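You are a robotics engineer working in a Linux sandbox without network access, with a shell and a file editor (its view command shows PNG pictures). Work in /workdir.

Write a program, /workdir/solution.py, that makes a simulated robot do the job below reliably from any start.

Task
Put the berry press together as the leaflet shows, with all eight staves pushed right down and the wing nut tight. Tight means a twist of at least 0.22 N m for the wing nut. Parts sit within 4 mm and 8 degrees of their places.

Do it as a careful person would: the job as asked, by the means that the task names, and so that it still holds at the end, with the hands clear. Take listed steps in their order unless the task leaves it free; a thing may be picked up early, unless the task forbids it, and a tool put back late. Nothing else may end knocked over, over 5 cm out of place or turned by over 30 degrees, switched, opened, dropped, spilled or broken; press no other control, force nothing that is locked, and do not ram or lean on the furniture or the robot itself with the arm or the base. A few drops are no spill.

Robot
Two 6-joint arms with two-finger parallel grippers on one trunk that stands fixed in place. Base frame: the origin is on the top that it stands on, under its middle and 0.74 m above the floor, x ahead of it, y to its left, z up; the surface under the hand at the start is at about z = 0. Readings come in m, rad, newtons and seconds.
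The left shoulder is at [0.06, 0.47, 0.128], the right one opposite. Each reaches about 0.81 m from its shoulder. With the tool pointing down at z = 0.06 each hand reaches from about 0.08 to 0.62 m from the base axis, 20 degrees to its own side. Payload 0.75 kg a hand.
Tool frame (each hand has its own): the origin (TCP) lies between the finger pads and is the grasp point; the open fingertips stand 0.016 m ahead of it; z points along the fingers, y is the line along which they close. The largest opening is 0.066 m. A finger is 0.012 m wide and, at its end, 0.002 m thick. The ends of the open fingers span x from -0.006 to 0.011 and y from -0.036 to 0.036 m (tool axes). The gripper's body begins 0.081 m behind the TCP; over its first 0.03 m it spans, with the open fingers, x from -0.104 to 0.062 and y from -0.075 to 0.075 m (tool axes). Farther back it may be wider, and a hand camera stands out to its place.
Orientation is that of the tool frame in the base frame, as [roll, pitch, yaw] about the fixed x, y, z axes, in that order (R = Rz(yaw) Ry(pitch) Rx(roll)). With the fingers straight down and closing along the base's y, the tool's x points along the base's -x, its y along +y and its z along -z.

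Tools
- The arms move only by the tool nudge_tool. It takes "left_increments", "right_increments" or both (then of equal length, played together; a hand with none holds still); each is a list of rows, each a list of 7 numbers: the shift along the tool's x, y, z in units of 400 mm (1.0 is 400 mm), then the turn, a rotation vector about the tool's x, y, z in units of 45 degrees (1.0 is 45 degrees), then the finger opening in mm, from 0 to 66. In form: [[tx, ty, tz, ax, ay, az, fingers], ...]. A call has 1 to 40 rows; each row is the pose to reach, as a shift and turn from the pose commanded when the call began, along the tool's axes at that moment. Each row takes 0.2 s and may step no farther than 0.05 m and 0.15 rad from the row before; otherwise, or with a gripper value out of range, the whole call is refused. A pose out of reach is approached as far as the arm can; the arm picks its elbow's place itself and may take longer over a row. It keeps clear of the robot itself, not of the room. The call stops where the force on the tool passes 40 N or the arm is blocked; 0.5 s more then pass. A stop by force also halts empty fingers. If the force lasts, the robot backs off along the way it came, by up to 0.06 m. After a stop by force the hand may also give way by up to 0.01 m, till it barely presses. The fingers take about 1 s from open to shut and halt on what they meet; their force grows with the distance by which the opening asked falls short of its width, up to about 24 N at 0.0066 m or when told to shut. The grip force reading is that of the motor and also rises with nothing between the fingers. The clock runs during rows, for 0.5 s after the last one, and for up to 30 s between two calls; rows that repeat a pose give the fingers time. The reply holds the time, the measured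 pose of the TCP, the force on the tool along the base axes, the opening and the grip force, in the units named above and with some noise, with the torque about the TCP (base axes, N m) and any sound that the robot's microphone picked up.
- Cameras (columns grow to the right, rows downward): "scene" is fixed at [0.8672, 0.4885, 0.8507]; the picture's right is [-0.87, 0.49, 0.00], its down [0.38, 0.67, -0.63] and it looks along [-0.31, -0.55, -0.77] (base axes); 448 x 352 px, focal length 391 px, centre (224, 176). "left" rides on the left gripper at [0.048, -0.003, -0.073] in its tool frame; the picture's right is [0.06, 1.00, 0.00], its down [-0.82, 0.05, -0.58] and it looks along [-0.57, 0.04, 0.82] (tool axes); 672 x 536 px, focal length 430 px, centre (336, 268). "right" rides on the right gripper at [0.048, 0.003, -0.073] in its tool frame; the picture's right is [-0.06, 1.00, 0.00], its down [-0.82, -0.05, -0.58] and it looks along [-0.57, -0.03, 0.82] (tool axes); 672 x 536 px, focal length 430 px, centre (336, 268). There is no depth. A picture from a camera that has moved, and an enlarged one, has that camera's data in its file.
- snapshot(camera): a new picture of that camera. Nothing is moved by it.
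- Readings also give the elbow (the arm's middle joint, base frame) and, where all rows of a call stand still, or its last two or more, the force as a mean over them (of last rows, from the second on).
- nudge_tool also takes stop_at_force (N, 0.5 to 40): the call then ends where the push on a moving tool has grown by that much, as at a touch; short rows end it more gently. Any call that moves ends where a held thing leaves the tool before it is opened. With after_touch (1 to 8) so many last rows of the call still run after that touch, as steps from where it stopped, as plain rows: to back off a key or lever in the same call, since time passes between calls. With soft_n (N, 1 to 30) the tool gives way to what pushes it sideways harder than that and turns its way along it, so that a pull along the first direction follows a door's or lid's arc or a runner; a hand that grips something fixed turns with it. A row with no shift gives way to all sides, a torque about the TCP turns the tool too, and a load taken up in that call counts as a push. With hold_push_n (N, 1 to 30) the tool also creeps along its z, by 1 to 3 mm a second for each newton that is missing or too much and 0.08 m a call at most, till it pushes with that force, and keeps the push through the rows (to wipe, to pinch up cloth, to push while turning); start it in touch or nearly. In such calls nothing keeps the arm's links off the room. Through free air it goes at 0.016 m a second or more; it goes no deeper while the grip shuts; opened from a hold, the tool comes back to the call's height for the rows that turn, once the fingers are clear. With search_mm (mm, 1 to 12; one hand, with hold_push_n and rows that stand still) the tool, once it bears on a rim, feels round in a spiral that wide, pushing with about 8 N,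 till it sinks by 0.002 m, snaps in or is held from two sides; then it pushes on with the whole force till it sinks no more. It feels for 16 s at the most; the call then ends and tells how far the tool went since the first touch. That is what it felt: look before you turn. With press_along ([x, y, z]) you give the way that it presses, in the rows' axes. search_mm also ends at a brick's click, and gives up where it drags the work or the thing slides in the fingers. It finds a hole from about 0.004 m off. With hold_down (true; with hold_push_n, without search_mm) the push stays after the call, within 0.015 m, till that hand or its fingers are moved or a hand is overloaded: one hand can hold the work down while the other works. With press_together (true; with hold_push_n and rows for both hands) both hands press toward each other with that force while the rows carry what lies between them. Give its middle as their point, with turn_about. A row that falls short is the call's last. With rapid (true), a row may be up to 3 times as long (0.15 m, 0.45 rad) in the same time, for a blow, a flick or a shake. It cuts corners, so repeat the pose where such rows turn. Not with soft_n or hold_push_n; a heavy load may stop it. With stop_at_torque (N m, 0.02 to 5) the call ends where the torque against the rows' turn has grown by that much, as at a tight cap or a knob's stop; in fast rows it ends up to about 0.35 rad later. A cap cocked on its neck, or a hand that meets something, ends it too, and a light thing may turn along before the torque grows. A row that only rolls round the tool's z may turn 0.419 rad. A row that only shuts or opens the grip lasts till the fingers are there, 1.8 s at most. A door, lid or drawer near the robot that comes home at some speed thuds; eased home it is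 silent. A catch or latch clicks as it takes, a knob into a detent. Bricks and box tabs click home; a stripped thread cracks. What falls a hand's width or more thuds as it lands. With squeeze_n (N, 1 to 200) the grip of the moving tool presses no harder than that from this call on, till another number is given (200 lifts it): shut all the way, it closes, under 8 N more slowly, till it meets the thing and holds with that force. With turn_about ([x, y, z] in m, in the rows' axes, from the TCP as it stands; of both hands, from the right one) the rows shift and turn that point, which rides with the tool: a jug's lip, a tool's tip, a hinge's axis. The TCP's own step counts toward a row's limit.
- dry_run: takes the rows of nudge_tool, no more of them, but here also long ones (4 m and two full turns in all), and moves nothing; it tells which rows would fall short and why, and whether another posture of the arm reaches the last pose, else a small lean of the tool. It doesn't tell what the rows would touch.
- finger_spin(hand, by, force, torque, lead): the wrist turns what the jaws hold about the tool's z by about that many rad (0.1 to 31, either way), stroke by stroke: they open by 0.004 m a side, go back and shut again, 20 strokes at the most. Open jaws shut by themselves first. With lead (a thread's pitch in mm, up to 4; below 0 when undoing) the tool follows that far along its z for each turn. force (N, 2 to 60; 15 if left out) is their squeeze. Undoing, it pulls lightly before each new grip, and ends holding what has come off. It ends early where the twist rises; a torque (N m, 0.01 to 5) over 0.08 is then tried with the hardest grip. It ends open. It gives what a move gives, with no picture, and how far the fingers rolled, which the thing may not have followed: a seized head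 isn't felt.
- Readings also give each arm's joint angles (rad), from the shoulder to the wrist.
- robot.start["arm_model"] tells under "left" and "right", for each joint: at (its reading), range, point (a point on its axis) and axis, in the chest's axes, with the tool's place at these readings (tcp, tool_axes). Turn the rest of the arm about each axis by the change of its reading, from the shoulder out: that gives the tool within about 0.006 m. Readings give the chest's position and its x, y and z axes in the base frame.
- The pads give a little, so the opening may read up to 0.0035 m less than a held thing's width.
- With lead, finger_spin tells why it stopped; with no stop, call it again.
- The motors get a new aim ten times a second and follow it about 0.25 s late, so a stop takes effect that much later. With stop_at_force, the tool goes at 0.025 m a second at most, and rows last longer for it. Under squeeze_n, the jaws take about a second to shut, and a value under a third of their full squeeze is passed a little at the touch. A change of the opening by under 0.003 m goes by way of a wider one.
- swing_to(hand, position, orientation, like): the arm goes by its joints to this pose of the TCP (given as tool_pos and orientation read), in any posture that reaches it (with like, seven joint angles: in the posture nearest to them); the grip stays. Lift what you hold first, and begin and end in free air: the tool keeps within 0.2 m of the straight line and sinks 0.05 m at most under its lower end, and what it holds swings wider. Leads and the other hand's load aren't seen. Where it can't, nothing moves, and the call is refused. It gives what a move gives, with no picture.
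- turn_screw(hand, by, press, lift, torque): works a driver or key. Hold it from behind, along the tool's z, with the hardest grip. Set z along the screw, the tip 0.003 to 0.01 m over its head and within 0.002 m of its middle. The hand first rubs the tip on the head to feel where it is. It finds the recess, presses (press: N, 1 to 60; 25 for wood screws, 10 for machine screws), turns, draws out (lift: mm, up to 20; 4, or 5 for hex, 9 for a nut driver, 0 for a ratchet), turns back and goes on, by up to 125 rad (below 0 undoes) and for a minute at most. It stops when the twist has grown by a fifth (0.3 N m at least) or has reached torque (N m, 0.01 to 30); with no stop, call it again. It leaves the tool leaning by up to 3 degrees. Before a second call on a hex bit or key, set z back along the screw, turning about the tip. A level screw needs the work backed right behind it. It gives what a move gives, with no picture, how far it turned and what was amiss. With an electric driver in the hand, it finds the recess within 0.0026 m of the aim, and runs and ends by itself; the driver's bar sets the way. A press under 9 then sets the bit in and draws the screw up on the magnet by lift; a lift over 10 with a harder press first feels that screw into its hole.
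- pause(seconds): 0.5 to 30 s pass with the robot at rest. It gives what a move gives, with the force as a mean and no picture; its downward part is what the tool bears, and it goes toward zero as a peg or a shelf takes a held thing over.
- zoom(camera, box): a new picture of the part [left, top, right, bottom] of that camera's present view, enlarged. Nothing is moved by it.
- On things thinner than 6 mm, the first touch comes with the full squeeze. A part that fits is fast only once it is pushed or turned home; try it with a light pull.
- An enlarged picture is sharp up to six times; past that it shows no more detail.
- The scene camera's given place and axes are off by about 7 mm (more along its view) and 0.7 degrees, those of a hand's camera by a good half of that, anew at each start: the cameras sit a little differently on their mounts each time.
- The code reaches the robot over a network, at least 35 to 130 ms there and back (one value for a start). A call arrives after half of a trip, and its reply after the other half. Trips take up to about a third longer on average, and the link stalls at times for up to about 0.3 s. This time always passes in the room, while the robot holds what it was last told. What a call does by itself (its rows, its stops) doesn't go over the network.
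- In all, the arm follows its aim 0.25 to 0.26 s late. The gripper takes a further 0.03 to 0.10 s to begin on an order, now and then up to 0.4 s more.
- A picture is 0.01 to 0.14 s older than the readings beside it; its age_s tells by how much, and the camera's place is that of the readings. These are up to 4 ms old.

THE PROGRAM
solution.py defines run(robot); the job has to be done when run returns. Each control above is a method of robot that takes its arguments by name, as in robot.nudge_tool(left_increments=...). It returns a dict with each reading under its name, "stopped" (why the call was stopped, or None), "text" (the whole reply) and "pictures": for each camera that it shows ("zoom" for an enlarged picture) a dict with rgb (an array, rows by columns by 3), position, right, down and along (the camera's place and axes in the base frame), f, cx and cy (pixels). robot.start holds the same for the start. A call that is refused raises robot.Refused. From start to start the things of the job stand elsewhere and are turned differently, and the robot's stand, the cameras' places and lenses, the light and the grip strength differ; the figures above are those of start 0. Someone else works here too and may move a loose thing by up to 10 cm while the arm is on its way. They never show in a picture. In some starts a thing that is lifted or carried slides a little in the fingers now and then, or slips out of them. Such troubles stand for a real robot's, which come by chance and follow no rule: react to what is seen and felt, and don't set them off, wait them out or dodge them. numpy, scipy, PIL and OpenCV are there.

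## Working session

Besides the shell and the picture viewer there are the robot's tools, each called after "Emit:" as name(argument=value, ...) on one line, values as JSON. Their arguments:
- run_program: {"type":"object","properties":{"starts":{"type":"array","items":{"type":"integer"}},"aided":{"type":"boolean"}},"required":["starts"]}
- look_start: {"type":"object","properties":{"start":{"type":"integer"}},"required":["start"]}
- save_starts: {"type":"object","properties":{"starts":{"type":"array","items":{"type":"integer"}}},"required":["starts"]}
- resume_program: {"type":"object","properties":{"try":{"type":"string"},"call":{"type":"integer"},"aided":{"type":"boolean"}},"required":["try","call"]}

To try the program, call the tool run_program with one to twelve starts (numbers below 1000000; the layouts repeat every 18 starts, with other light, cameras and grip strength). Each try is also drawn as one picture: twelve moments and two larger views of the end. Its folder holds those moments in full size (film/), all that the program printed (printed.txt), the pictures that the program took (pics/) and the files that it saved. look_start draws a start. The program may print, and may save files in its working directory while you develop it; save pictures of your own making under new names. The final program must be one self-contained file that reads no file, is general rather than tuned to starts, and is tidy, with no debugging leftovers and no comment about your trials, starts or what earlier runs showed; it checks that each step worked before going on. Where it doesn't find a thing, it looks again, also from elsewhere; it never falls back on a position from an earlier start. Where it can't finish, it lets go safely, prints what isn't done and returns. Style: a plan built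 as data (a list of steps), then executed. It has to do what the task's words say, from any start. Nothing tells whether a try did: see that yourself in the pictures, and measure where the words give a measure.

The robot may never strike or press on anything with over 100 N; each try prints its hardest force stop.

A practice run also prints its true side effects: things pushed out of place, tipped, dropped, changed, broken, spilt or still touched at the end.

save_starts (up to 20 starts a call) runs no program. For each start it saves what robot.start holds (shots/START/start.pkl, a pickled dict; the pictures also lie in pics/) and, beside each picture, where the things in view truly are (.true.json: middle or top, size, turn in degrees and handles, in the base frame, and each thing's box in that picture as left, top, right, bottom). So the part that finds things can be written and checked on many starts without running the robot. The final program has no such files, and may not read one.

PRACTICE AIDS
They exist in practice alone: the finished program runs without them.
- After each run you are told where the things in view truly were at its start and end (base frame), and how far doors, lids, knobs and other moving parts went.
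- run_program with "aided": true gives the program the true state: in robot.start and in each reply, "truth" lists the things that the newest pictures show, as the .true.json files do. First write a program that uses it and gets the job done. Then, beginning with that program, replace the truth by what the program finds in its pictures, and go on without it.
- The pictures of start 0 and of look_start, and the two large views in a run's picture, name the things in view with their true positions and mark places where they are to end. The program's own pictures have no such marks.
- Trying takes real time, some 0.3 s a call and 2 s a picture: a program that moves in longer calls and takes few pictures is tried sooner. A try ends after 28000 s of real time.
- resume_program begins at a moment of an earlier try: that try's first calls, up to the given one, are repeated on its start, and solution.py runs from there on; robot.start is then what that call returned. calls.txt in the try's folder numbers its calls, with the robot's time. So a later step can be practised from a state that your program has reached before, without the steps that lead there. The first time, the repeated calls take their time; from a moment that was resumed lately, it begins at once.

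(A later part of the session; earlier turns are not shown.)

View /workdir/my/leaf.png

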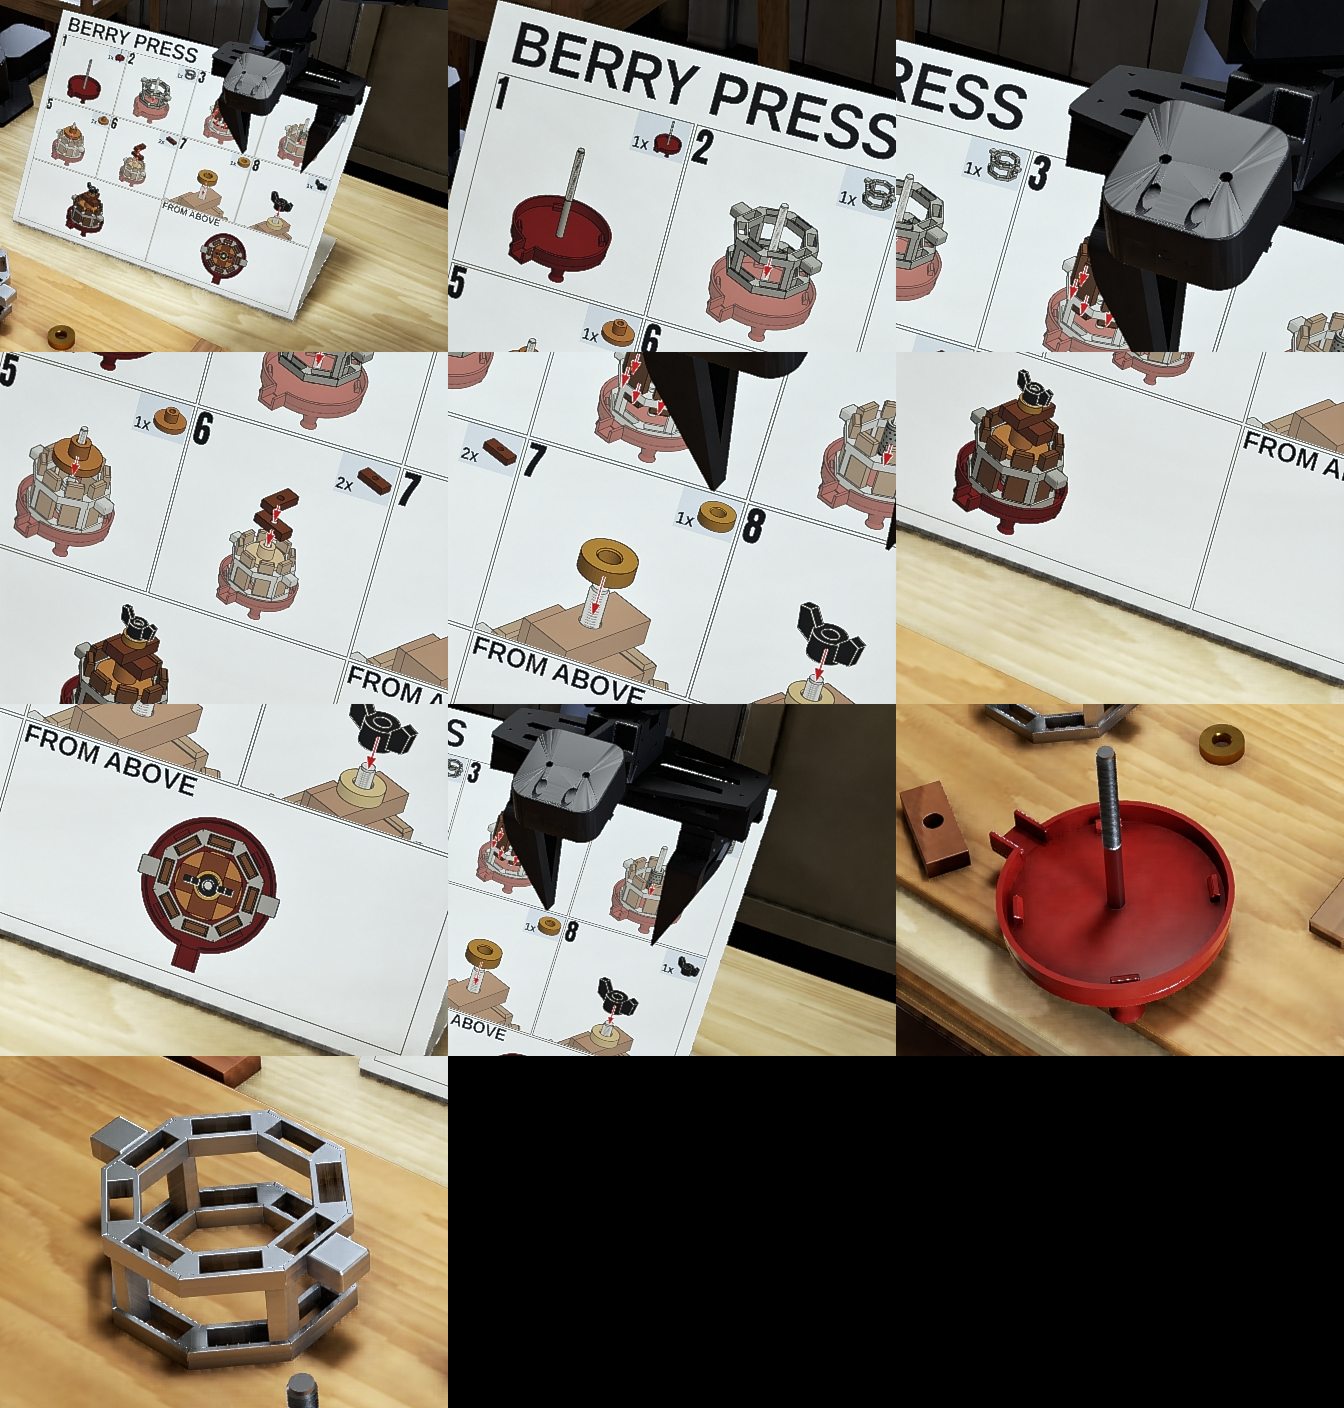

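View /workdir/runs/003_start17/film.png

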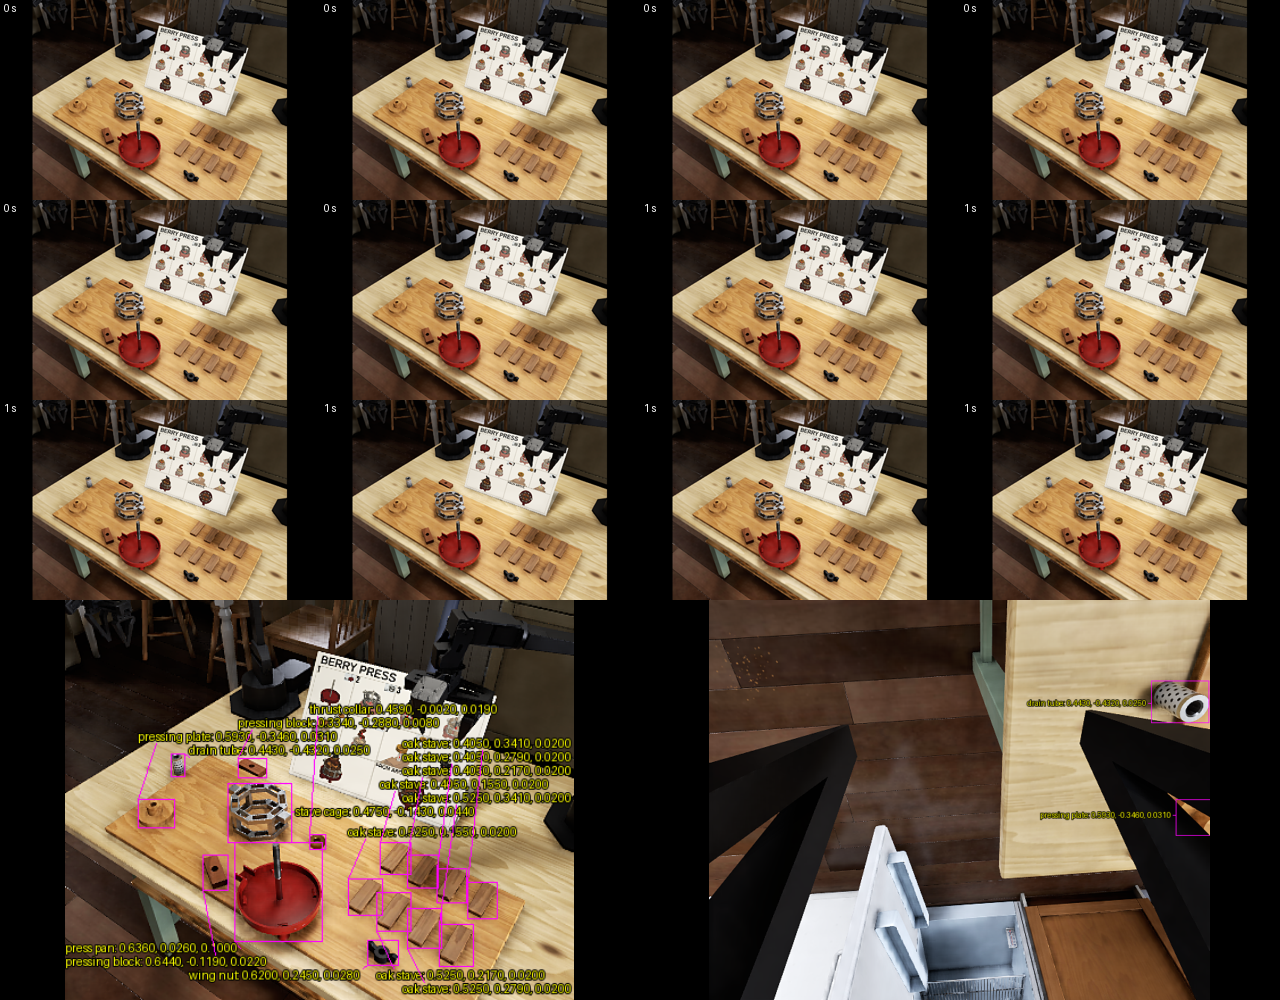

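```bash
cd /workdir; cat > solution.py <<'E'
import time, os, numpy as np
def run(robot):
    print(os.getcwd(), os.cpu_count())
    print([a for a in dir(robot) if not a.startswith('_')])
    def T(name,**k):
        t=time.time(); r=getattr(robot,name)(**k)
        print('==',name,'real',round(time.time()-t,2),list(r.keys()),list(r.get('pictures',{}).keys()))
        print(r['text'])
        return r
    rows=[[-0.0*i,0.1*i,-0.02*i,0,0,0,66] for i in range(1,8)]
    T('dry_run',left_increments=rows)
    r=T('nudge_tool',left_increments=rows)
    print(r.get('truth'))
    T('pause',seconds=0.5)
    T('snapshot',camera='left')
    T('swing_to',hand='right',position=[0.45,-0.25,0.25],orientation=[3.1416,0,3.1416])
    T('snapshot',camera='right')
    for box in ([285,55,360,115],[330,65,405,125],[285,110,360,170],[250,140,320,195],[215,130,275,180],[230,90,305,150]):
        r=T('zoom',camera="scene",box=box)
    T('zoom',camera="right",box=[200,100,500,340])
E
```

```text
(no output)
```

Emit:
run_program(starts=[17], aided=true)

```text
start 17: the program ran to its end; ended at 7 s after 13 calls; force stops 0; side effects: none; picture: runs/004_start17/film.png
truly, at the start (base frame, m): press pan middle [0.636, 0.026, 0.1], turned -2.0 degrees; stave cage middle [0.475, -0.143, 0.044], turned -93.0 degrees; oak stave middle [0.525, 0.155, 0.02], turned -177.0 degrees; oak stave middle [0.525, 0.217, 0.02], turned -177.0 degrees; oak stave middle [0.525, 0.279, 0.02], turned -177.0 degrees; oak stave middle [0.525, 0.341, 0.02], turned -177.0 degrees; oak stave middle [0.405, 0.155, 0.02], turned -177.0 degrees; oak stave middle [0.405, 0.217, 0.02], turned -177.0 degrees; oak stave middle [0.405, 0.279, 0.02], turned -177.0 degrees; oak stave middle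 [0.405, 0.341, 0.02], turned -177.0 degrees; drain tube middle [0.443, -0.432, 0.025], turned 142.0 degrees; pressing plate middle [0.593, -0.346, 0.031], turned 66.0 degrees; pressing block middle [0.334, -0.288, 0.008], turned 87.0 degrees; pressing block middle [0.644, -0.119, 0.022], turned 59.0 degrees; thrust collar middle [0.459, -0.002, 0.019], turned 63.0 degrees; wing nut middle [0.62, 0.245, 0.028], turned 90.0 degrees
truly, at the end (base frame, m): press pan middle [0.636, 0.026, 0.1], turned -2.0 degrees; stave cage middle [0.475, -0.143, 0.044], turned -93.0 degrees; oak stave middle [0.525, 0.155, 0.02], turned -177.0 degrees; oak stave middle [0.525, 0.217, 0.02], turned -177.0 degrees; oak stave middle [0.525, 0.279, 0.02], turned -177.0 degrees; oak stave middle [0.525, 0.341, 0.02], turned -177.0 degrees; oak stave middle [0.405, 0.155, 0.02], turned -177.0 degrees; oak stave middle [0.405, 0.217, 0.02], turned -177.0 degrees; oak stave middle [0.405, 0.279, 0.02], turned -177.0 degrees; oak stave middle [0.405, 0.341, 0.02], turned -177.0 degrees; drain tube middle [0.443, -0.432, 0.025], turned 142.0 degrees; pressing plate middle [0.593, -0.346, 0.031], turned 66.0 degrees; pressing block middle [0.334, -0.288, 0.008], turned 87.0 degrees; pressing block middle [0.644, -0.119, 0.022], turned 59.0 degrees; thrust collar middle [0.459, -0.002, 0.019], turned 63.0 degrees; wing nut middle [0.62, 0.245, 0.028], turned 90.0 degrees
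, 0.0, 1.0]]
== snapshot real 1.73 ['stopped', 'text', 'taken', 'truth', 'pictures'] ['left']
taken
== swing_to real 2.05 ['stopped', 'text', 't', 'left_tool_pos', 'left_orientation', 'left_contact_force', 'left_wrist_torque', 'left_gripper_width', 'left_finger_force', 'left_joint angles', 'left_elbow', 'right_tool_pos', 'right_orientation', 'right_contact_force', 'right_wrist_torque', 'right_gripper_width', 'right_finger_force', 'right_joint angles', 'right_elbow', 'chest position', 'chest axes', 'truth', 'pictures'] []
t: 5.5
left_tool_pos: [0.3113, 0.4544, 0.3303]
left_orientation: [3.142, -0.023, 3.14]
left_contact_force: [1.7, -0.4, -3.5]
left_wrist_torque: [0.05, -0.27, 0.02]
left_gripper_width: 0.066
left_finger_force: 0.1
left_joint angles: [0.061, -0.286, 0.0, 1.527, 0.002, 1.925, 0.059]
left_elbow: [0.0341, 0.4726, 0.4349]
right_tool_pos: [0.4495, -0.2508, 0.2436]
right_orientation: [-3.133, -0.017, -3.14]
right_contact_force: [-10.6, -6.8, -6.2]
right_wrist_torque: [0.08, -0.26, 0.03]
right_gripper_width: 0.066
right_finger_force: 0.2
right_joint angles: [0.511, 0.337, 0.0, 1.061, 0.002, 1.765, 0.51]
right_elbow: [0.1958, -0.3918, 0.3906]
chest position: [0.0001, 0.0001, 0.128]
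chest axes: [[1.0, 0.0, 0.0], [0.0, 1.0, 0.0], [0.0, 0.0, 1.0]]
== snapshot real 1.87 ['stopped', 'text', 'taken', 'truth', 'pictures'] ['right']
taken
== zoom real 1.02 ['stopped', 'text', '5.87 times; it has an f, cx and cy of its own', 'truth', 'pictures'] ['zoom']
5.87 times; it has an f, cx and cy of its own
== zoom real 0.7 ['stopped', 'text', '5.87 times; it has an f, cx and cy of its own', 'truth', 'pictures'] ['zoom']
5.87 times; it has an f, cx and cy of its own
== zoom real 0.73 ['stopped', 'text', '5.87 times; it has an f, cx and cy of its own', 'truth', 'pictures'] ['zoom']
5.87 times; it has an f, cx and cy of its own
== zoom real 0.69 ['stopped', 'text', '6.40 times; it has an f, cx and cy of its own', 'truth', 'pictures'] ['zoom']
6.40 times; it has an f, cx and cy of its own
== zoom real 0.85 ['stopped', 'text', '7.04 times; it has an f, cx and cy of its own', 'truth', 'pictures'] ['zoom']
7.04 times; it has an f, cx and cy of its own
== zoom real 0.75 ['stopped', 'text', '5.87 times; it has an f, cx and cy of its own', 'truth', 'pictures'] ['zoom']
5.87 times; it has an f, cx and cy of its own
== zoom real 1.25 ['stopped', 'text', '2.23 times; it has an f, cx and cy of its own', 'truth', 'pictures'] ['zoom']
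2.23 times; it has an f, cx and cy of its own
```

```bash
cd /workdir; head -c 5000 runs/004_start17/printed.txt; ls runs/004_start17/pics;  cat > my/mont.py <<'E'
import cv2,sys,numpy as np
def mont(files,out,cols=3,w=None):
    ims=[cv2.imread(f) if isinstance(f,str) else f for f in files]
    if w: ims=[cv2.resize(i,(w,int(round(i.shape[0]*w/i.shape[1]))),interpolation=cv2.INTER_AREA if w<i.shape[1] else cv2.INTER_CUBIC) for i in ims]
    H=max(i.shape[0] for i in ims);W=max(i.shape[1] for i in ims)
    rows=(len(ims)+cols-1)//cols
    M=np.zeros((rows*H,cols*W,3),np.uint8)
    for k,i in enumerate(ims):
        M[k//cols*H:k//cols*H+i.shape[0],k%cols*W:k%cols*W+i.shape[1]]=i
    cv2.imwrite(out,M)
if __name__=='__main__':
    mont(sys.argv[4:],sys.argv[1],int(sys.argv[2]),int(sys.argv[3]) or None)
E
python3 my/mont.py my/a.png 3 600 $(ls runs/004_start17/pics/*zoom.png | head -6)
```

```text
/workdir/runs/004_start17 2
['Refused', 'start']
== dry_run real 0.37 ['stopped', 'text', 'every row is in reach', 'truth', 'pictures'] []
every row is in reach
== nudge_tool real 1.39 ['stopped', 'text', 't', 'left_tool_pos', 'left_orientation', 'left_contact_force', 'left_wrist_torque', 'left_gripper_width', 'left_finger_force', 'left_joint angles', 'left_elbow', 'right_tool_pos', 'right_orientation', 'right_contact_force', 'right_wrist_torque', 'right_gripper_width', 'right_finger_force', 'right_joint angles', 'right_elbow', "left joints allow a turn about the tool's z of", 'chest position', 'chest axes', 'truth', 'pictures'] []
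t: 2.2
left_tool_pos: [0.3116, 0.4542, 0.3293]
left_orientation: [3.14, -0.025, 3.142]
left_contact_force: [0.6, -0.2, -5.2]
left_wrist_torque: [0.02, -0.23, 0.0]
left_gripper_width: 0.066
left_finger_force: 0.0
left_joint angles: [0.061, -0.284, 0.0, 1.529, 0.0, 1.923, 0.061]
left_elbow: [0.0341, 0.4726, 0.4349]
right_tool_pos: [0.3708, -0.6601, 0.2678]
right_orientation: [3.129, -0.026, 3.138]
right_contact_force: [0.8, -0.4, 0.3]
right_wrist_torque: [0.05, 0.16, 0.0]
right_gripper_width: 0.066
right_finger_force: 0.1
right_joint angles: [-0.548, 0.045, 0.0, 1.382, -0.003, 1.742, -0.545]
right_elbow: [0.1231, -0.5108, 0.4278]
left joints allow a turn about the tool's z of: [2.967, -2.967]
chest position: [0.0001, 0.0001, 0.128]
chest axes: [[1.0, 0.0, 0.0], [0.0, 1.0, 0.0], [0.0, 0.0, 1.0]]
[{'name': 'press pan', 'centre': [0.636, 0.026, 0.1], 'size': [0.154, 0.177, 0.171], 'yaw': -2.0, 'tilt': 0, 'foot_top_z': [0.014, 0.185]}, {'name': 'stave cage', 'centre': [0.475, -0.143, 0.044], 'size': [0.164, 0.119, 0.06], 'yaw': -93.0, 'tilt': 0, 'foot_top_z': [0.014, 0.074]}, {'name': 'oak stave', 'centre': [0.525, 0.155, 0.02], 'size': [0.011, 0.028, 0.08], 'yaw': -177.0, 'tilt': 90, 'foot_top_z': [0.014, 0.025]}, {'name': 'oak stave', 'centre': [0.525, 0.217, 0.02], 'size': [0.011, 0.028, 0.08], 'yaw': -177.0, 'tilt': 90, 'foot_top_z': [0.014, 0.025]}, {'name': 'oak stave', 'centre': [0.525, 0.279, 0.02], 'size': [0.011, 0.028, 0.08], 'yaw': -177.0, 'tilt': 90, 'foot_top_z': [0.014, 0.025]}, {'name': 'oak stave', 'centre': [0.525, 0.341, 0.02], 'size': [0.011, 0.028, 0.08], 'yaw': -177.0, 'tilt': 90, 'foot_top_z': [0.014, 0.025]}, {'name': 'oak stave', 'centre': [0.405, 0.155, 0.02], 'size': [0.011, 0.028, 0.08], 'yaw': -177.0, 'tilt': 90, 'foot_top_z': [0.014, 0.025]}, {'name':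 'oak stave', 'centre': [0.405, 0.217, 0.02], 'size': [0.011, 0.028, 0.08], 'yaw': -177.0, 'tilt': 90, 'foot_top_z': [0.014, 0.025]}, {'name': 'oak stave', 'centre': [0.405, 0.279, 0.02], 'size': [0.011, 0.028, 0.08], 'yaw': -177.0, 'tilt': 90, 'foot_top_z': [0.014, 0.025]}, {'name': 'oak stave', 'centre': [0.405, 0.341, 0.02], 'size': [0.011, 0.028, 0.08], 'yaw': -177.0, 'tilt': 90, 'foot_top_z': [0.014, 0.025]}, {'name': 'drain tube', 'centre': [0.443, -0.432, 0.025], 'size': [0.026, 0.026, 0.05], 'yaw': 142.0, 'tilt': 0, 'foot_top_z': [0.0, 0.05]}, {'name': 'pressing plate', 'centre': [0.593, -0.346, 0.031], 'size': [0.078, 0.078, 0.034], 'yaw': 66.0, 'tilt': 0, 'foot_top_z': [0.014, 0.048]}, {'name': 'pressing block', 'centre': [0.334, -0.288, 0.008], 'size': [0.072, 0.03, 0.016], 'yaw': 87.0, 'tilt': 0, 'foot_top_z': [0.0, 0.016]}, {'name': 'pressing block', 'centre': [0.644, -0.119, 0.022], 'size': [0.072, 0.03, 0.016], 'yaw': 59.0, 'tilt': 0, 'foot_top_z': [0.014, 0.03]}, {'name': 'thrust collar', 'centre': [0.459, -0.002, 0.019], 'size': [0.034, 0.034, 0.01], 'yaw': 63.0, 'tilt': 0, 'foot_top_z': [0.014, 0.024]}, {'name': 'wing nut', 'centre': [0.62, 0.245, 0.028], 'size': [0.058, 0.026, 0.028], 'yaw': 90.0, 'tilt': 0, 'foot_top_z': [0.014, 0.042]}]
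== pause real 0.79 ['stopped', 'text', 't', 'left_tool_pos', 'left_orientation', 'left_contact_force', 'left_mean force', 'left_wrist_torque', 'left_gripper_width', 'left_finger_force', 'left_joint angles', 'left_elbow', 'right_tool_pos', 'right_orientation', 'right_contact_force', 'right_mean force', 'right_wrist_torque', 'right_gripper_width', 'right_finger_force', 'right_joint angles', 'right_elbow', 'chest position', 'chest axes', 'truth', 'pictures'] []
t: 3.3
left_tool_pos: [0.3114, 0.4542, 0.3297]
left_orientation: [3.142, -0.025, 3.14]
left_contact_force: [0.9, -0.4, -4.4]
left_mean force: [1.17, -0.18, -4.9]
left_wrist_torque: [0.02, -0.27, 0.01]
left_gripper_width: 0.066
left_finger_force: 0.0
left_joint angles: [0.061, -0.284, 0.0, 1.527, 0.0, 1.925, 0.059]
left_elbow: [0.0341, 0.4726, 0.4349]
right_tool_pos: [0.3708, -0.6601, 0.2678]
right_orientation: [3.129, -0.026, 3.138]
right_contact_force: [1.8, -0.9, 0.5]
right_mean force: [1.12, -0.82, 1.05]
right_wrist_torque: [0.08, 0.15, -0.01]
right_gripper_width: 0.066
right_finger_force: 0.1
right_joint angles: [-0.548, 0.045, 0.0, 1.382, -0.003, 1.742, -0.545]
right_elbow: [0.1204, -0.5067, 0.4239]
chest position: [0.0001, 0.0001, 0.128]
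chest axes: [[1.0, 0.0, 0.0], [0.0, 1.0, 0.0], [0.0, 0.0, 1.000_left.json
000_left.png
000_right.json
000_right.png
000_scene.json
000_scene.png
004_left.json
004_left.png
007_right.json
007_right.png
008_zoom.json
008_zoom.png
009_zoom.json
009_zoom.png
010_zoom.json
010_zoom.png
011_zoom.json
011_zoom.png
012_zoom.json
012_zoom.png
013_zoom.json
013_zoom.png
014_zoom.json
014_zoom.png
```

View /workdir/my/a.png

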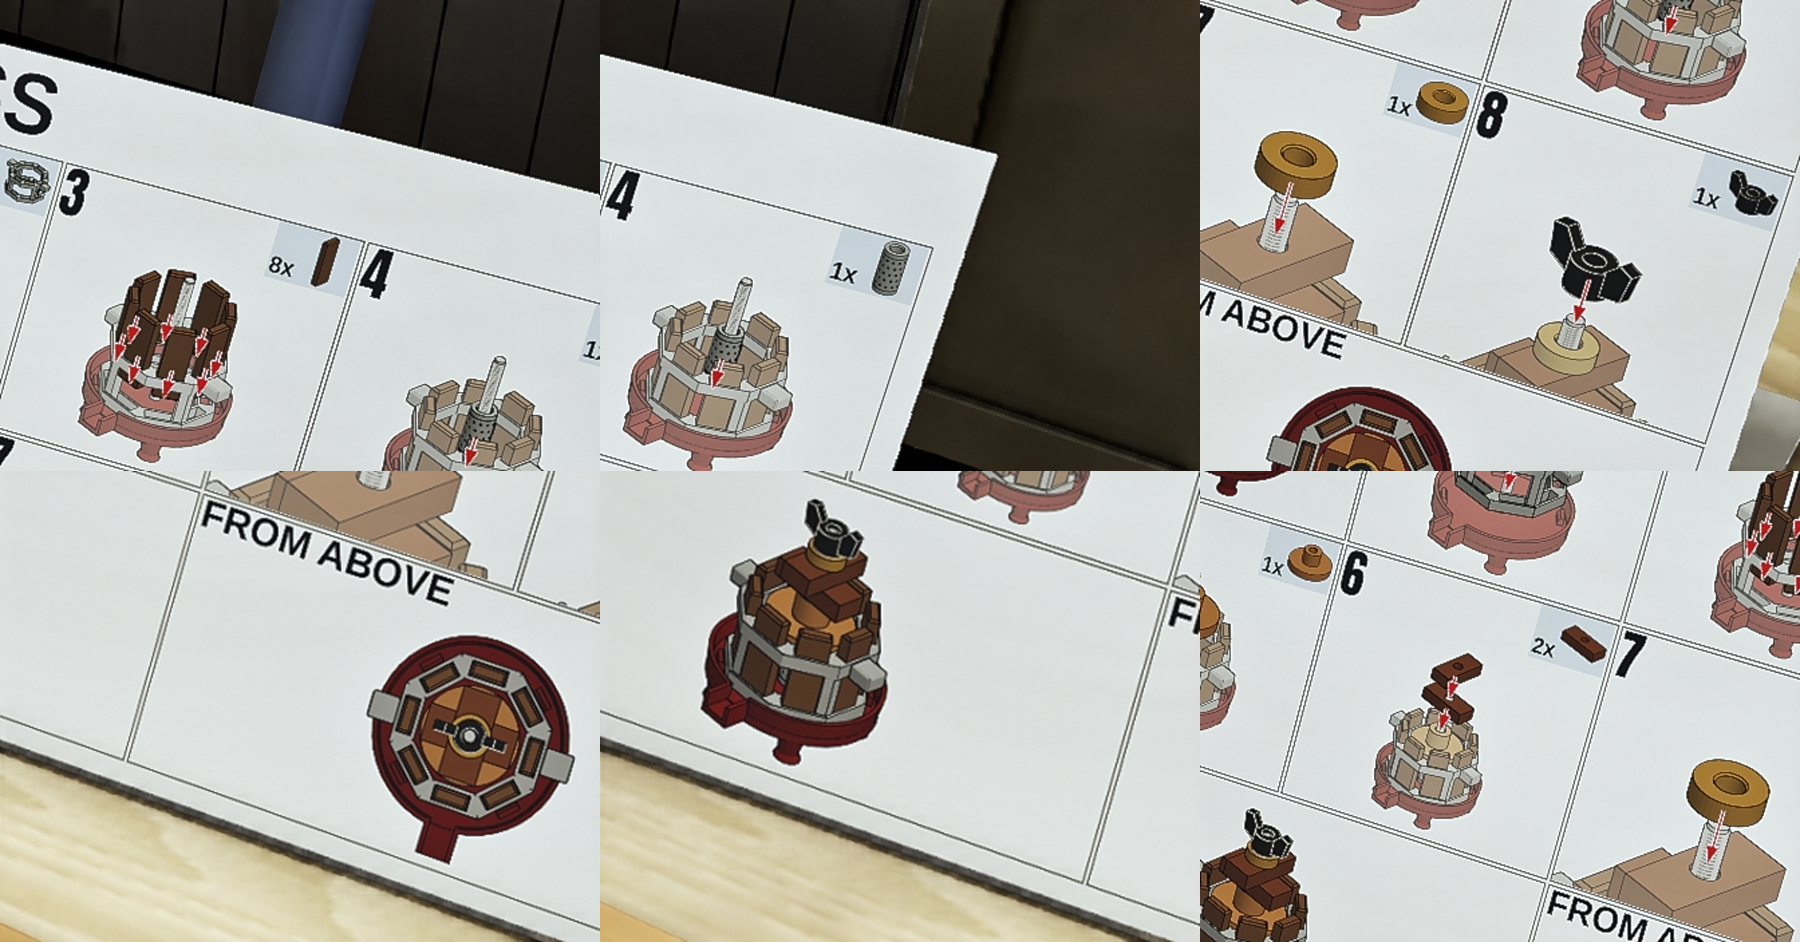

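```bash
cd /workdir; cat > my/dev.py <<'E'
import numpy as np, pickle, time
from scipy.spatial.transform import Rotation as Rot
np.set_printoptions(precision=4,suppress=True,linewidth=170)
def rv(v): return Rot.from_rotvec(v).as_matrix()
def lg(R): return Rot.from_matrix(R).as_rotvec()
def Rz(a): return rv([0,0,a])
def Ry(a): return rv([0,a,0])
def Rx(a): return rv([a,0,0])
DOWN=np.diag([-1.,1,-1])
D=np.radians
class Bot:
    def __init__(s,robot):
        s.r=robot; s.last=robot.start; s.cmd={h:s.read(h) for h in('left','right')}; s.g={'left':66,'right':66}; s.log=[]
    def read(s,h):
        return np.array(s.last[h+'_tool_pos']),Rot.from_euler('xyz',s.last[h+'_orientation']).as_matrix()
    def swing(s,h,p,R):
        s.last=s.r.swing_to(hand=h,position=list(map(float,p)),orientation=Rot.from_matrix(R).as_euler('xyz').tolist()); s.cmd[h]=(np.array(p,float),R)
    def move(s,h,p,R=None,g=None,step=0.04,hold=0,**k):
        p0,R0=s.cmd[h]; p=np.array(p,float)
        if R is None:R=R0
        if g is not None:s.g[h]=g
        d=R0.T@(p-p0); w=lg(R0.T@R)
        n=int(max(1,np.ceil(np.linalg.norm(d)/step),np.ceil(np.linalg.norm(w)/0.14)))
        rows=[[*(d*i/n/0.4).tolist(),*(w*i/n/(np.pi/4)).tolist(),s.g[h]] for i in list(range(1,n+1))+[n]*hold]
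        s.last=s.r.nudge_tool(**{h+'_increments':rows},**k); s.cmd[h]=(p,R)
        return s.last
    def err(s,h,p=None,R=None):
        if p is None:p,R=s.cmd[h]
        q,Q=s.read(h); return (q-p)*1000,np.degrees(lg(Q@R.T))
    def snap(s,cam,tag='',box=None):
        r=s.r.snapshot(camera=cam) if box is None else s.r.zoom(camera=cam,box=box)
        pic=list(r['pictures'].values())[0]
        s.log.append(dict(tag=tag,cam=cam,pic=pic,state={k:v for k,v in s.last.items() if k not in('pictures','text')}))
        return pic
    def zoom_at(s,p,size,tag=''):
        c=s.r.start['pictures']['scene']; d=np.array(p)-c['position']; z=d@c['along']
        u=c['cx']+c['f']*(d@c['right'])/z; v=c['cy']+c['f']*(d@c['down'])/z; r=c['f']*size/z/2
        return s.snap('scene',tag,[int(max(0,u-r*1.27)),int(max(0,v-r)),int(min(448,u+r*1.27)),int(min(352,v+r))])
    def save(s,n='log.pkl'): pickle.dump(s.log,open(n,'wb'))
    def look_at(s,h,p,yaw,pitch,dist,off=0.3,tag=''):
        # camera ray at angle off from tool z passes through p
        R=Rz(yaw)@Ry(pitch)@DOWN
        cam=np.array([0.048,0,-0.073]); ray=np.array([-np.sin(off),0,np.cos(off)])
        t=np.array(p)-R@(cam+ray*dist)
        s.move(h,t,R,hold=2); print(tag,t,*s.err(h),s.last['stopped'],s.last[h+'_joint angles'])
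        return s.snap(h,tag)
E
cat > solution.py <<'E'
import sys; sys.path.insert(0,'/workdir/my')
from dev import *
def run(robot):
    b=Bot(robot)
    T={}
    for t in robot.start['truth']: T.setdefault(t['name'],[]).append(np.array(t['centre']))
    b.swing('left',[0.42,0.25,0.25],DOWN); b.swing('right',[0.42,-0.25,0.28],DOWN)
    for name,h in [('stave cage','right'),('pressing plate','right'),('drain tube','right'),('pressing block','right'),('thrust collar','left'),('wing nut','left'),('oak stave','left')]:
        p=T[name][0]
        dist=0.24 if name=='stave cage' else 0.19
        for yaw,pitch in [(0,0.3),(0.0,-0.4),(0.7,-0.2),(-0.7,-0.2)]:
            if name in('thrust collar',): dist=0.22
            b.look_at(h,p,yaw,pitch,dist,tag=name)
        b.move(h,b.cmd[h][0]*[1,1,0]+[0,0,0.27],DOWN)
    b.move('right',[0.42,-0.3,0.28],DOWN)
    p=T['press pan'][0]*[1,1,0]+[0,0,0.05]
    for yaw,pitch in [(0,0.3),(0.0,-0.4),(0.7,-0.2),(-0.7,-0.2),(0,-0.7)]:
        b.look_at('left',p,yaw,pitch,0.30,tag='pan')
    b.move('left',[0.5,0.2,0.2],DOWN)
    for yaw in (0,0.8,1.6,2.4):
        b.move('left',[0.5,0.2,0.15],Rz(yaw)@DOWN)
        b.zoom_at([0.5,0.2,0.21],0.2,'gripper')
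    for g in (66,40,20,0):
        b.move('left',[0.5,0.2,0.15],DOWN,g=g,hold=5)
        b.snap('left','fingers')
    b.save()
E
```

```text
(no output)
```

Emit:
run_program(starts=[12], aided=true)

```text
start 12: the program ran to its end; ended at 119 s after 93 calls; force stops 0; side effects: none; picture: runs/005_start12/film.png
truly, at the start (base frame, m): press pan middle [0.474, -0.033, 0.1], turned -20.0 degrees; stave cage middle [0.455, -0.251, 0.044], turned 91.0 degrees; oak stave middle [0.529, 0.11, 0.02], turned 1.0 degrees; oak stave middle [0.528, 0.172, 0.02], turned 1.0 degrees; oak stave middle [0.526, 0.234, 0.02], turned 1.0 degrees; oak stave middle [0.525, 0.296, 0.02], turned 1.0 degrees; oak stave middle [0.409, 0.108, 0.02], turned 1.0 degrees; oak stave middle [0.408, 0.17, 0.02], turned 1.0 degrees; oak stave middle [0.407, 0.232, 0.02], turned 1.0 degrees; oak stave middle [0.405, 0.294, 0.02], turned 1.0 degrees; drain tube middle [0.522, -0.447, 0.039], turned 54.0 degrees; pressing plate middle [0.415, -0.49, 0.025], turned -23.0 degrees; pressing block middle [0.569, -0.267, 0.022], turned -119.0 degrees; pressing block middle [0.683, -0.291, 0.022], turned -148.0 degrees; thrust collar middle [0.639, -0.147, 0.019], turned 150.0 degrees; wing nut middle [0.622, 0.202, 0.028], turned 91.0 degrees
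truly, at the end (base frame, m): press pan middle [0.474, -0.033, 0.1], turned -20.0 degrees; stave cage middle [0.455, -0.251, 0.044], turned 91.0 degrees; oak stave middle [0.529, 0.11, 0.02], turned 1.0 degrees; oak stave middle [0.528, 0.172, 0.02], turned 1.0 degrees; oak stave middle [0.526, 0.234, 0.02], turned 1.0 degrees; oak stave middle [0.525, 0.296, 0.02], turned 1.0 degrees; oak stave middle [0.409, 0.108, 0.02], turned 1.0 degrees; oak stave middle [0.408, 0.17, 0.02], turned 1.0 degrees; oak stave middle [0.407, 0.232, 0.02], turned 1.0 degrees; oak stave middle [0.405, 0.294, 0.02], turned 1.0 degrees; drain tube middle [0.522, -0.447, 0.039], turned 54.0 degrees; pressing plate middle [0.415, -0.49, 0.025], turned -23.0 degrees; pressing block middle [0.569, -0.267, 0.022], turned -119.0 degrees; pressing block middle [0.683, -0.291, 0.022], turned -148.0 degrees; thrust collar middle [0.639, -0.147, 0.019], turned 150.0 degrees; wing nut middle [0.622, 0.202, 0.028], turned 91.0 degrees
   0.1551] [-188.3832  310.2      60.2245] [  1.169  -11.9735  -0.1387] None [0.623, 0.836, 0.0, 0.288, 0.042, 2.101, 0.642]
thrust collar [ 0.5699 -0.147   0.1387] [-186.6106  312.8      33.7801] [  2.2458 -11.4303  -0.2101] None [0.976, 0.093, 0.0, 1.761, -0.597, 1.037, 1.208]
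thrust collar [ 0.6054 -0.1753  0.1501] [-189.1023  309.4989   52.0406] [  0.8792 -12.9548  -0.541 ] None [0.909, 0.358, 0.0, 1.222, -0.387, 1.445, 1.637]
thrust collar [ 0.6054 -0.1187  0.1501] [-187.3023  308.9011   47.5406] [  1.272  -11.9582  -0.2516] None [0.731, 0.099, 0.0, 1.595, -0.175, 1.11, 0.061]
wing nut [0.6463 0.202  0.1341] [-188.3832  309.4      66.5245] [  0.0561 -12.605    0.1986] None [-0.099, 0.195, 0.0, 1.412, -0.007, 1.614, -0.096]
wing nut [0.5722 0.202  0.1248] [-182.1371  308.8      47.2254] [ -0.183  -11.8602  -0.1228] None [-0.19, -0.412, 0.0, 2.29, 0.178, 0.675, -0.297]
wing nut [0.5994 0.183  0.1327] [-188.4029  308.7333   52.768 ] [ -0.1911 -12.509    0.0605] None [0.012, -0.241, 0.0, 2.025, -0.155, 0.995, 0.787]
wing nut [0.5994 0.221  0.1327] [-187.2029  307.3667   52.868 ] [ -0.0077 -12.5631  -0.0797] None [-0.291, -0.197, 0.0, 1.983, 0.264, 1.051, -1.105]
oak stave [0.5533 0.11   0.1261] [-178.8832  311.6      48.7245] [  0.3823 -13.0058   0.0207] None [0.148, -0.07, 0.0, 1.834, 0.005, 1.452, 0.15]
oak stave [0.4792 0.11   0.1168] [-176.9371  309.4      30.1254] [  0.1702 -12.4906   0.0096] None [0.384, -0.714, 0.0, 2.569, -0.333, 0.733, 0.567]
oak stave [0.5064 0.091  0.1247] [-182.2029  310.0333   32.468 ] [  0.4444 -12.9139  -0.2154] None [0.464, -0.443, 0.0, 2.297, -0.337, 1.031, 1.311]
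oak stave [0.5064 0.129  0.1247] [-182.3029  309.9667   32.568 ] [  0.2771 -12.6598  -0.0083] None [0.033, -0.524, 0.0, 2.349, 0.138, 0.944, -0.744]
pan [ 0.4983 -0.033   0.2661] [-210.6832  311.       27.1245] [  0.3824 -13.0631   0.0209] None [0.674, -0.145, 0.0, 1.518, 0.042, 1.829, 0.684]
pan [ 0.3534 -0.033   0.2309] [-198.6732  308.       -3.1073] [  0.2433 -13.0068  -0.1613] None [1.684, -0.536, 0.0, 2.196, -0.62, 1.567, 1.709]
pan [ 0.4111 -0.086   0.2513] [-205.9676  309.6073    7.434 ] [  0.7069 -13.0541  -0.3175] None [1.318, -0.251, 0.0, 1.794, -0.405, 1.637, 2.005]
pan [0.4111 0.02   0.2513] [-206.2676  309.9927    9.934 ] [  0.5151 -13.1127  -0.0215] None [1.023, -0.742, 0.0, 2.126, -0.258, 1.452, 0.297]
pan [ 0.3053 -0.033   0.1872] [-187.099   311.4     -12.5797] [  0.2953 -13.1217  -0.0172] None [2.058, -0.361, 0.0, 2.402, -0.785, 1.637, 2.225]
```

```bash
cd /workdir; head -20 runs/005_start12/printed.txt
```

```text
stave cage [ 0.4793 -0.251   0.2001] [ 1.5168  0.8    -7.0755] [-0.8496  0.6335 -0.1663] None [0.433, 0.693, 0.0, 0.668, 0.133, 2.066, 0.483]
stave cage [ 0.373 -0.251  0.179] [ 1.6738 -2.     -9.1168] [-1.0411  1.0857 -0.1069] None [0.742, -0.077, 0.0, 1.904, -0.305, 1.061, 0.855]
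stave cage [ 0.4141 -0.2855  0.1926] [-1.9687 -1.924  -7.2111] [-0.6463  0.7291  0.2014] None [0.456, 0.017, 0.0, 1.705, 0.047, 1.243, -0.26]
stave cage [ 0.4141 -0.2165  0.1926] [-2.0687 -2.976  -7.9111] [-0.5508  1.0579  0.2058] None [0.707, 0.237, 0.0, 1.415, -0.194, 1.477, 1.417]
pressing plate [ 0.4393 -0.49    0.1311] [-1.1832 -0.6    -3.1755] [ 0.0872  0.2292 -0.0611] None [-0.047, 0.311, 0.0, 1.52, -0.012, 1.616, -0.047]
pressing plate [ 0.3652 -0.49    0.1218] [-1.5371  0.1    -6.3746] [0.1883 1.2036 0.284 ] None [-0.089, -0.325, 0.0, 2.346, 0.054, 0.745, -0.126]
pressing plate [ 0.3924 -0.509   0.1297] [-4.9029  1.3333 -6.232 ] [0.2164 0.9302 0.013 ] None [-0.209, -0.099, 0.0, 2.056, 0.178, 1.086, -0.984]
pressing plate [ 0.3924 -0.471   0.1297] [-3.7029 -1.3333 -5.532 ] [-0.1365  0.9379 -0.0015] None [0.077, -0.117, 0.0, 2.072, -0.159, 1.065, 0.845]
drain tube [ 0.5463 -0.447   0.1451] [ 1.1168 -3.1    -5.6755] [-0.0304  1.0887 -0.1955] None [0.035, 0.771, 0.0, 0.707, 0.014, 1.983, 0.042]
drain tube [ 0.4722 -0.447   0.1358] [ -1.8371  -2.2    -10.4746] [-0.1922  1.7187  0.0139] None [0.063, 0.01, 0.0, 1.957, -0.037, 0.806, 0.082]
drain tube [ 0.4994 -0.466   0.1437] [-3.4029 -0.4667 -6.832 ] [ 0.033   1.1497 -0.0462] None [-0.054, 0.206, 0.0, 1.621, 0.145, 1.19, -0.798]
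drain tube [ 0.4994 -0.428   0.1437] [-4.1029 -0.8333 -6.932 ] [0.2565 1.0567 0.0442] None [0.161, 0.22, 0.0, 1.602, -0.154, 1.211, 0.904]
pressing block [ 0.5933 -0.267   0.1281] [-36.4832 -64.6     48.1245] [-0.4877 -5.786  -0.0841] None [0.255, 0.923, 0.0, 0.269, 0.051, 2.143, 0.281]
pressing block [ 0.5192 -0.267   0.1188] [-36.5371 -65.1     33.4254] [-0.539  -5.1002 -0.0554] None [0.401, 0.045, 0.0, 1.852, -0.269, 0.812, 0.543]
pressing block [ 0.5464 -0.286   0.1267] [-41.4029 -63.0667  41.268 ] [-0.4138 -5.641   0.1664] None [0.239, 0.178, 0.0, 1.569, 0.066, 1.122, -0.492]
pressing block [ 0.5464 -0.248   0.1267] [-40.0029 -65.6333  41.768 ] [-0.3697 -5.5528  0.2021] None [0.431, 0.279, 0.0, 1.426, -0.236, 1.272, 1.183]
thrust collar [ 0.6633 -0.147   0.1551] [-188.3832  310.2      60.2245] [  1.169  -11.9735  -0.1387] None [0.623, 0.836, 0.0, 0.288, 0.042, 2.101, 0.642]
thrust collar [ 0.5699 -0.147   0.1387] [-186.6106  312.8      33.7801] [  2.2458 -11.4303  -0.2101] None [0.976, 0.093, 0.0, 1.761, -0.597, 1.037, 1.208]
thrust collar [ 0.6054 -0.1753  0.1501] [-189.1023  309.4989   52.0406] [  0.8792 -12.9548  -0.541 ] None [0.909, 0.358, 0.0, 1.222, -0.387, 1.445, 1.637]
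thrust collar [ 0.6054 -0.1187  0.1501] [-187.3023  308.9011   47.5406] [  1.272  -11.9582  -0.2516] None [0.731, 0.099, 0.0, 1.595, -0.175, 1.11, 0.061]
```

```bash
cd /workdir; python3 -c "
import pickle,sys; sys.path.insert(0,'my')
from mont import mont
L=pickle.load(open('runs/005_start12/log.pkl','rb'))
print([(i,l['tag']) for i,l in enumerate(L)])
mont([L[i]['pic']['rgb'][...,::-1] for i in (0,1,2,5,6,9)],'my/a.png',3)
mont([L[i]['pic']['rgb'][...,::-1] for i in (33,34,35,36,37,40)],'my/b.png',3,560)
"
```

```text
[(0, 'stave cage'), (1, 'stave cage'), (2, 'stave cage'), (3, 'stave cage'), (4, 'pressing plate'), (5, 'pressing plate'), (6, 'pressing plate'), (7, 'pressing plate'), (8, 'drain tube'), (9, 'drain tube'), (10, 'drain tube'), (11, 'drain tube'), (12, 'pressing block'), (13, 'pressing block'), (14, 'pressing block'), (15, 'pressing block'), (16, 'thrust collar'), (17, 'thrust collar'), (18, 'thrust collar'), (19, 'thrust collar'), (20, 'wing nut'), (21, 'wing nut'), (22, 'wing nut'), (23, 'wing nut'), (24, 'oak stave'), (25, 'oak stave'), (26, 'oak stave'), (27, 'oak stave'), (28, 'pan'), (29, 'pan'), (30, 'pan'), (31, 'pan'), (32, 'pan'), (33, 'gripper'), (34, 'gripper'), (35, 'gripper'), (36, 'gripper'), (37, 'fingers'), (38, 'fingers'), (39, 'fingers'), (40, 'fingers')]
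```

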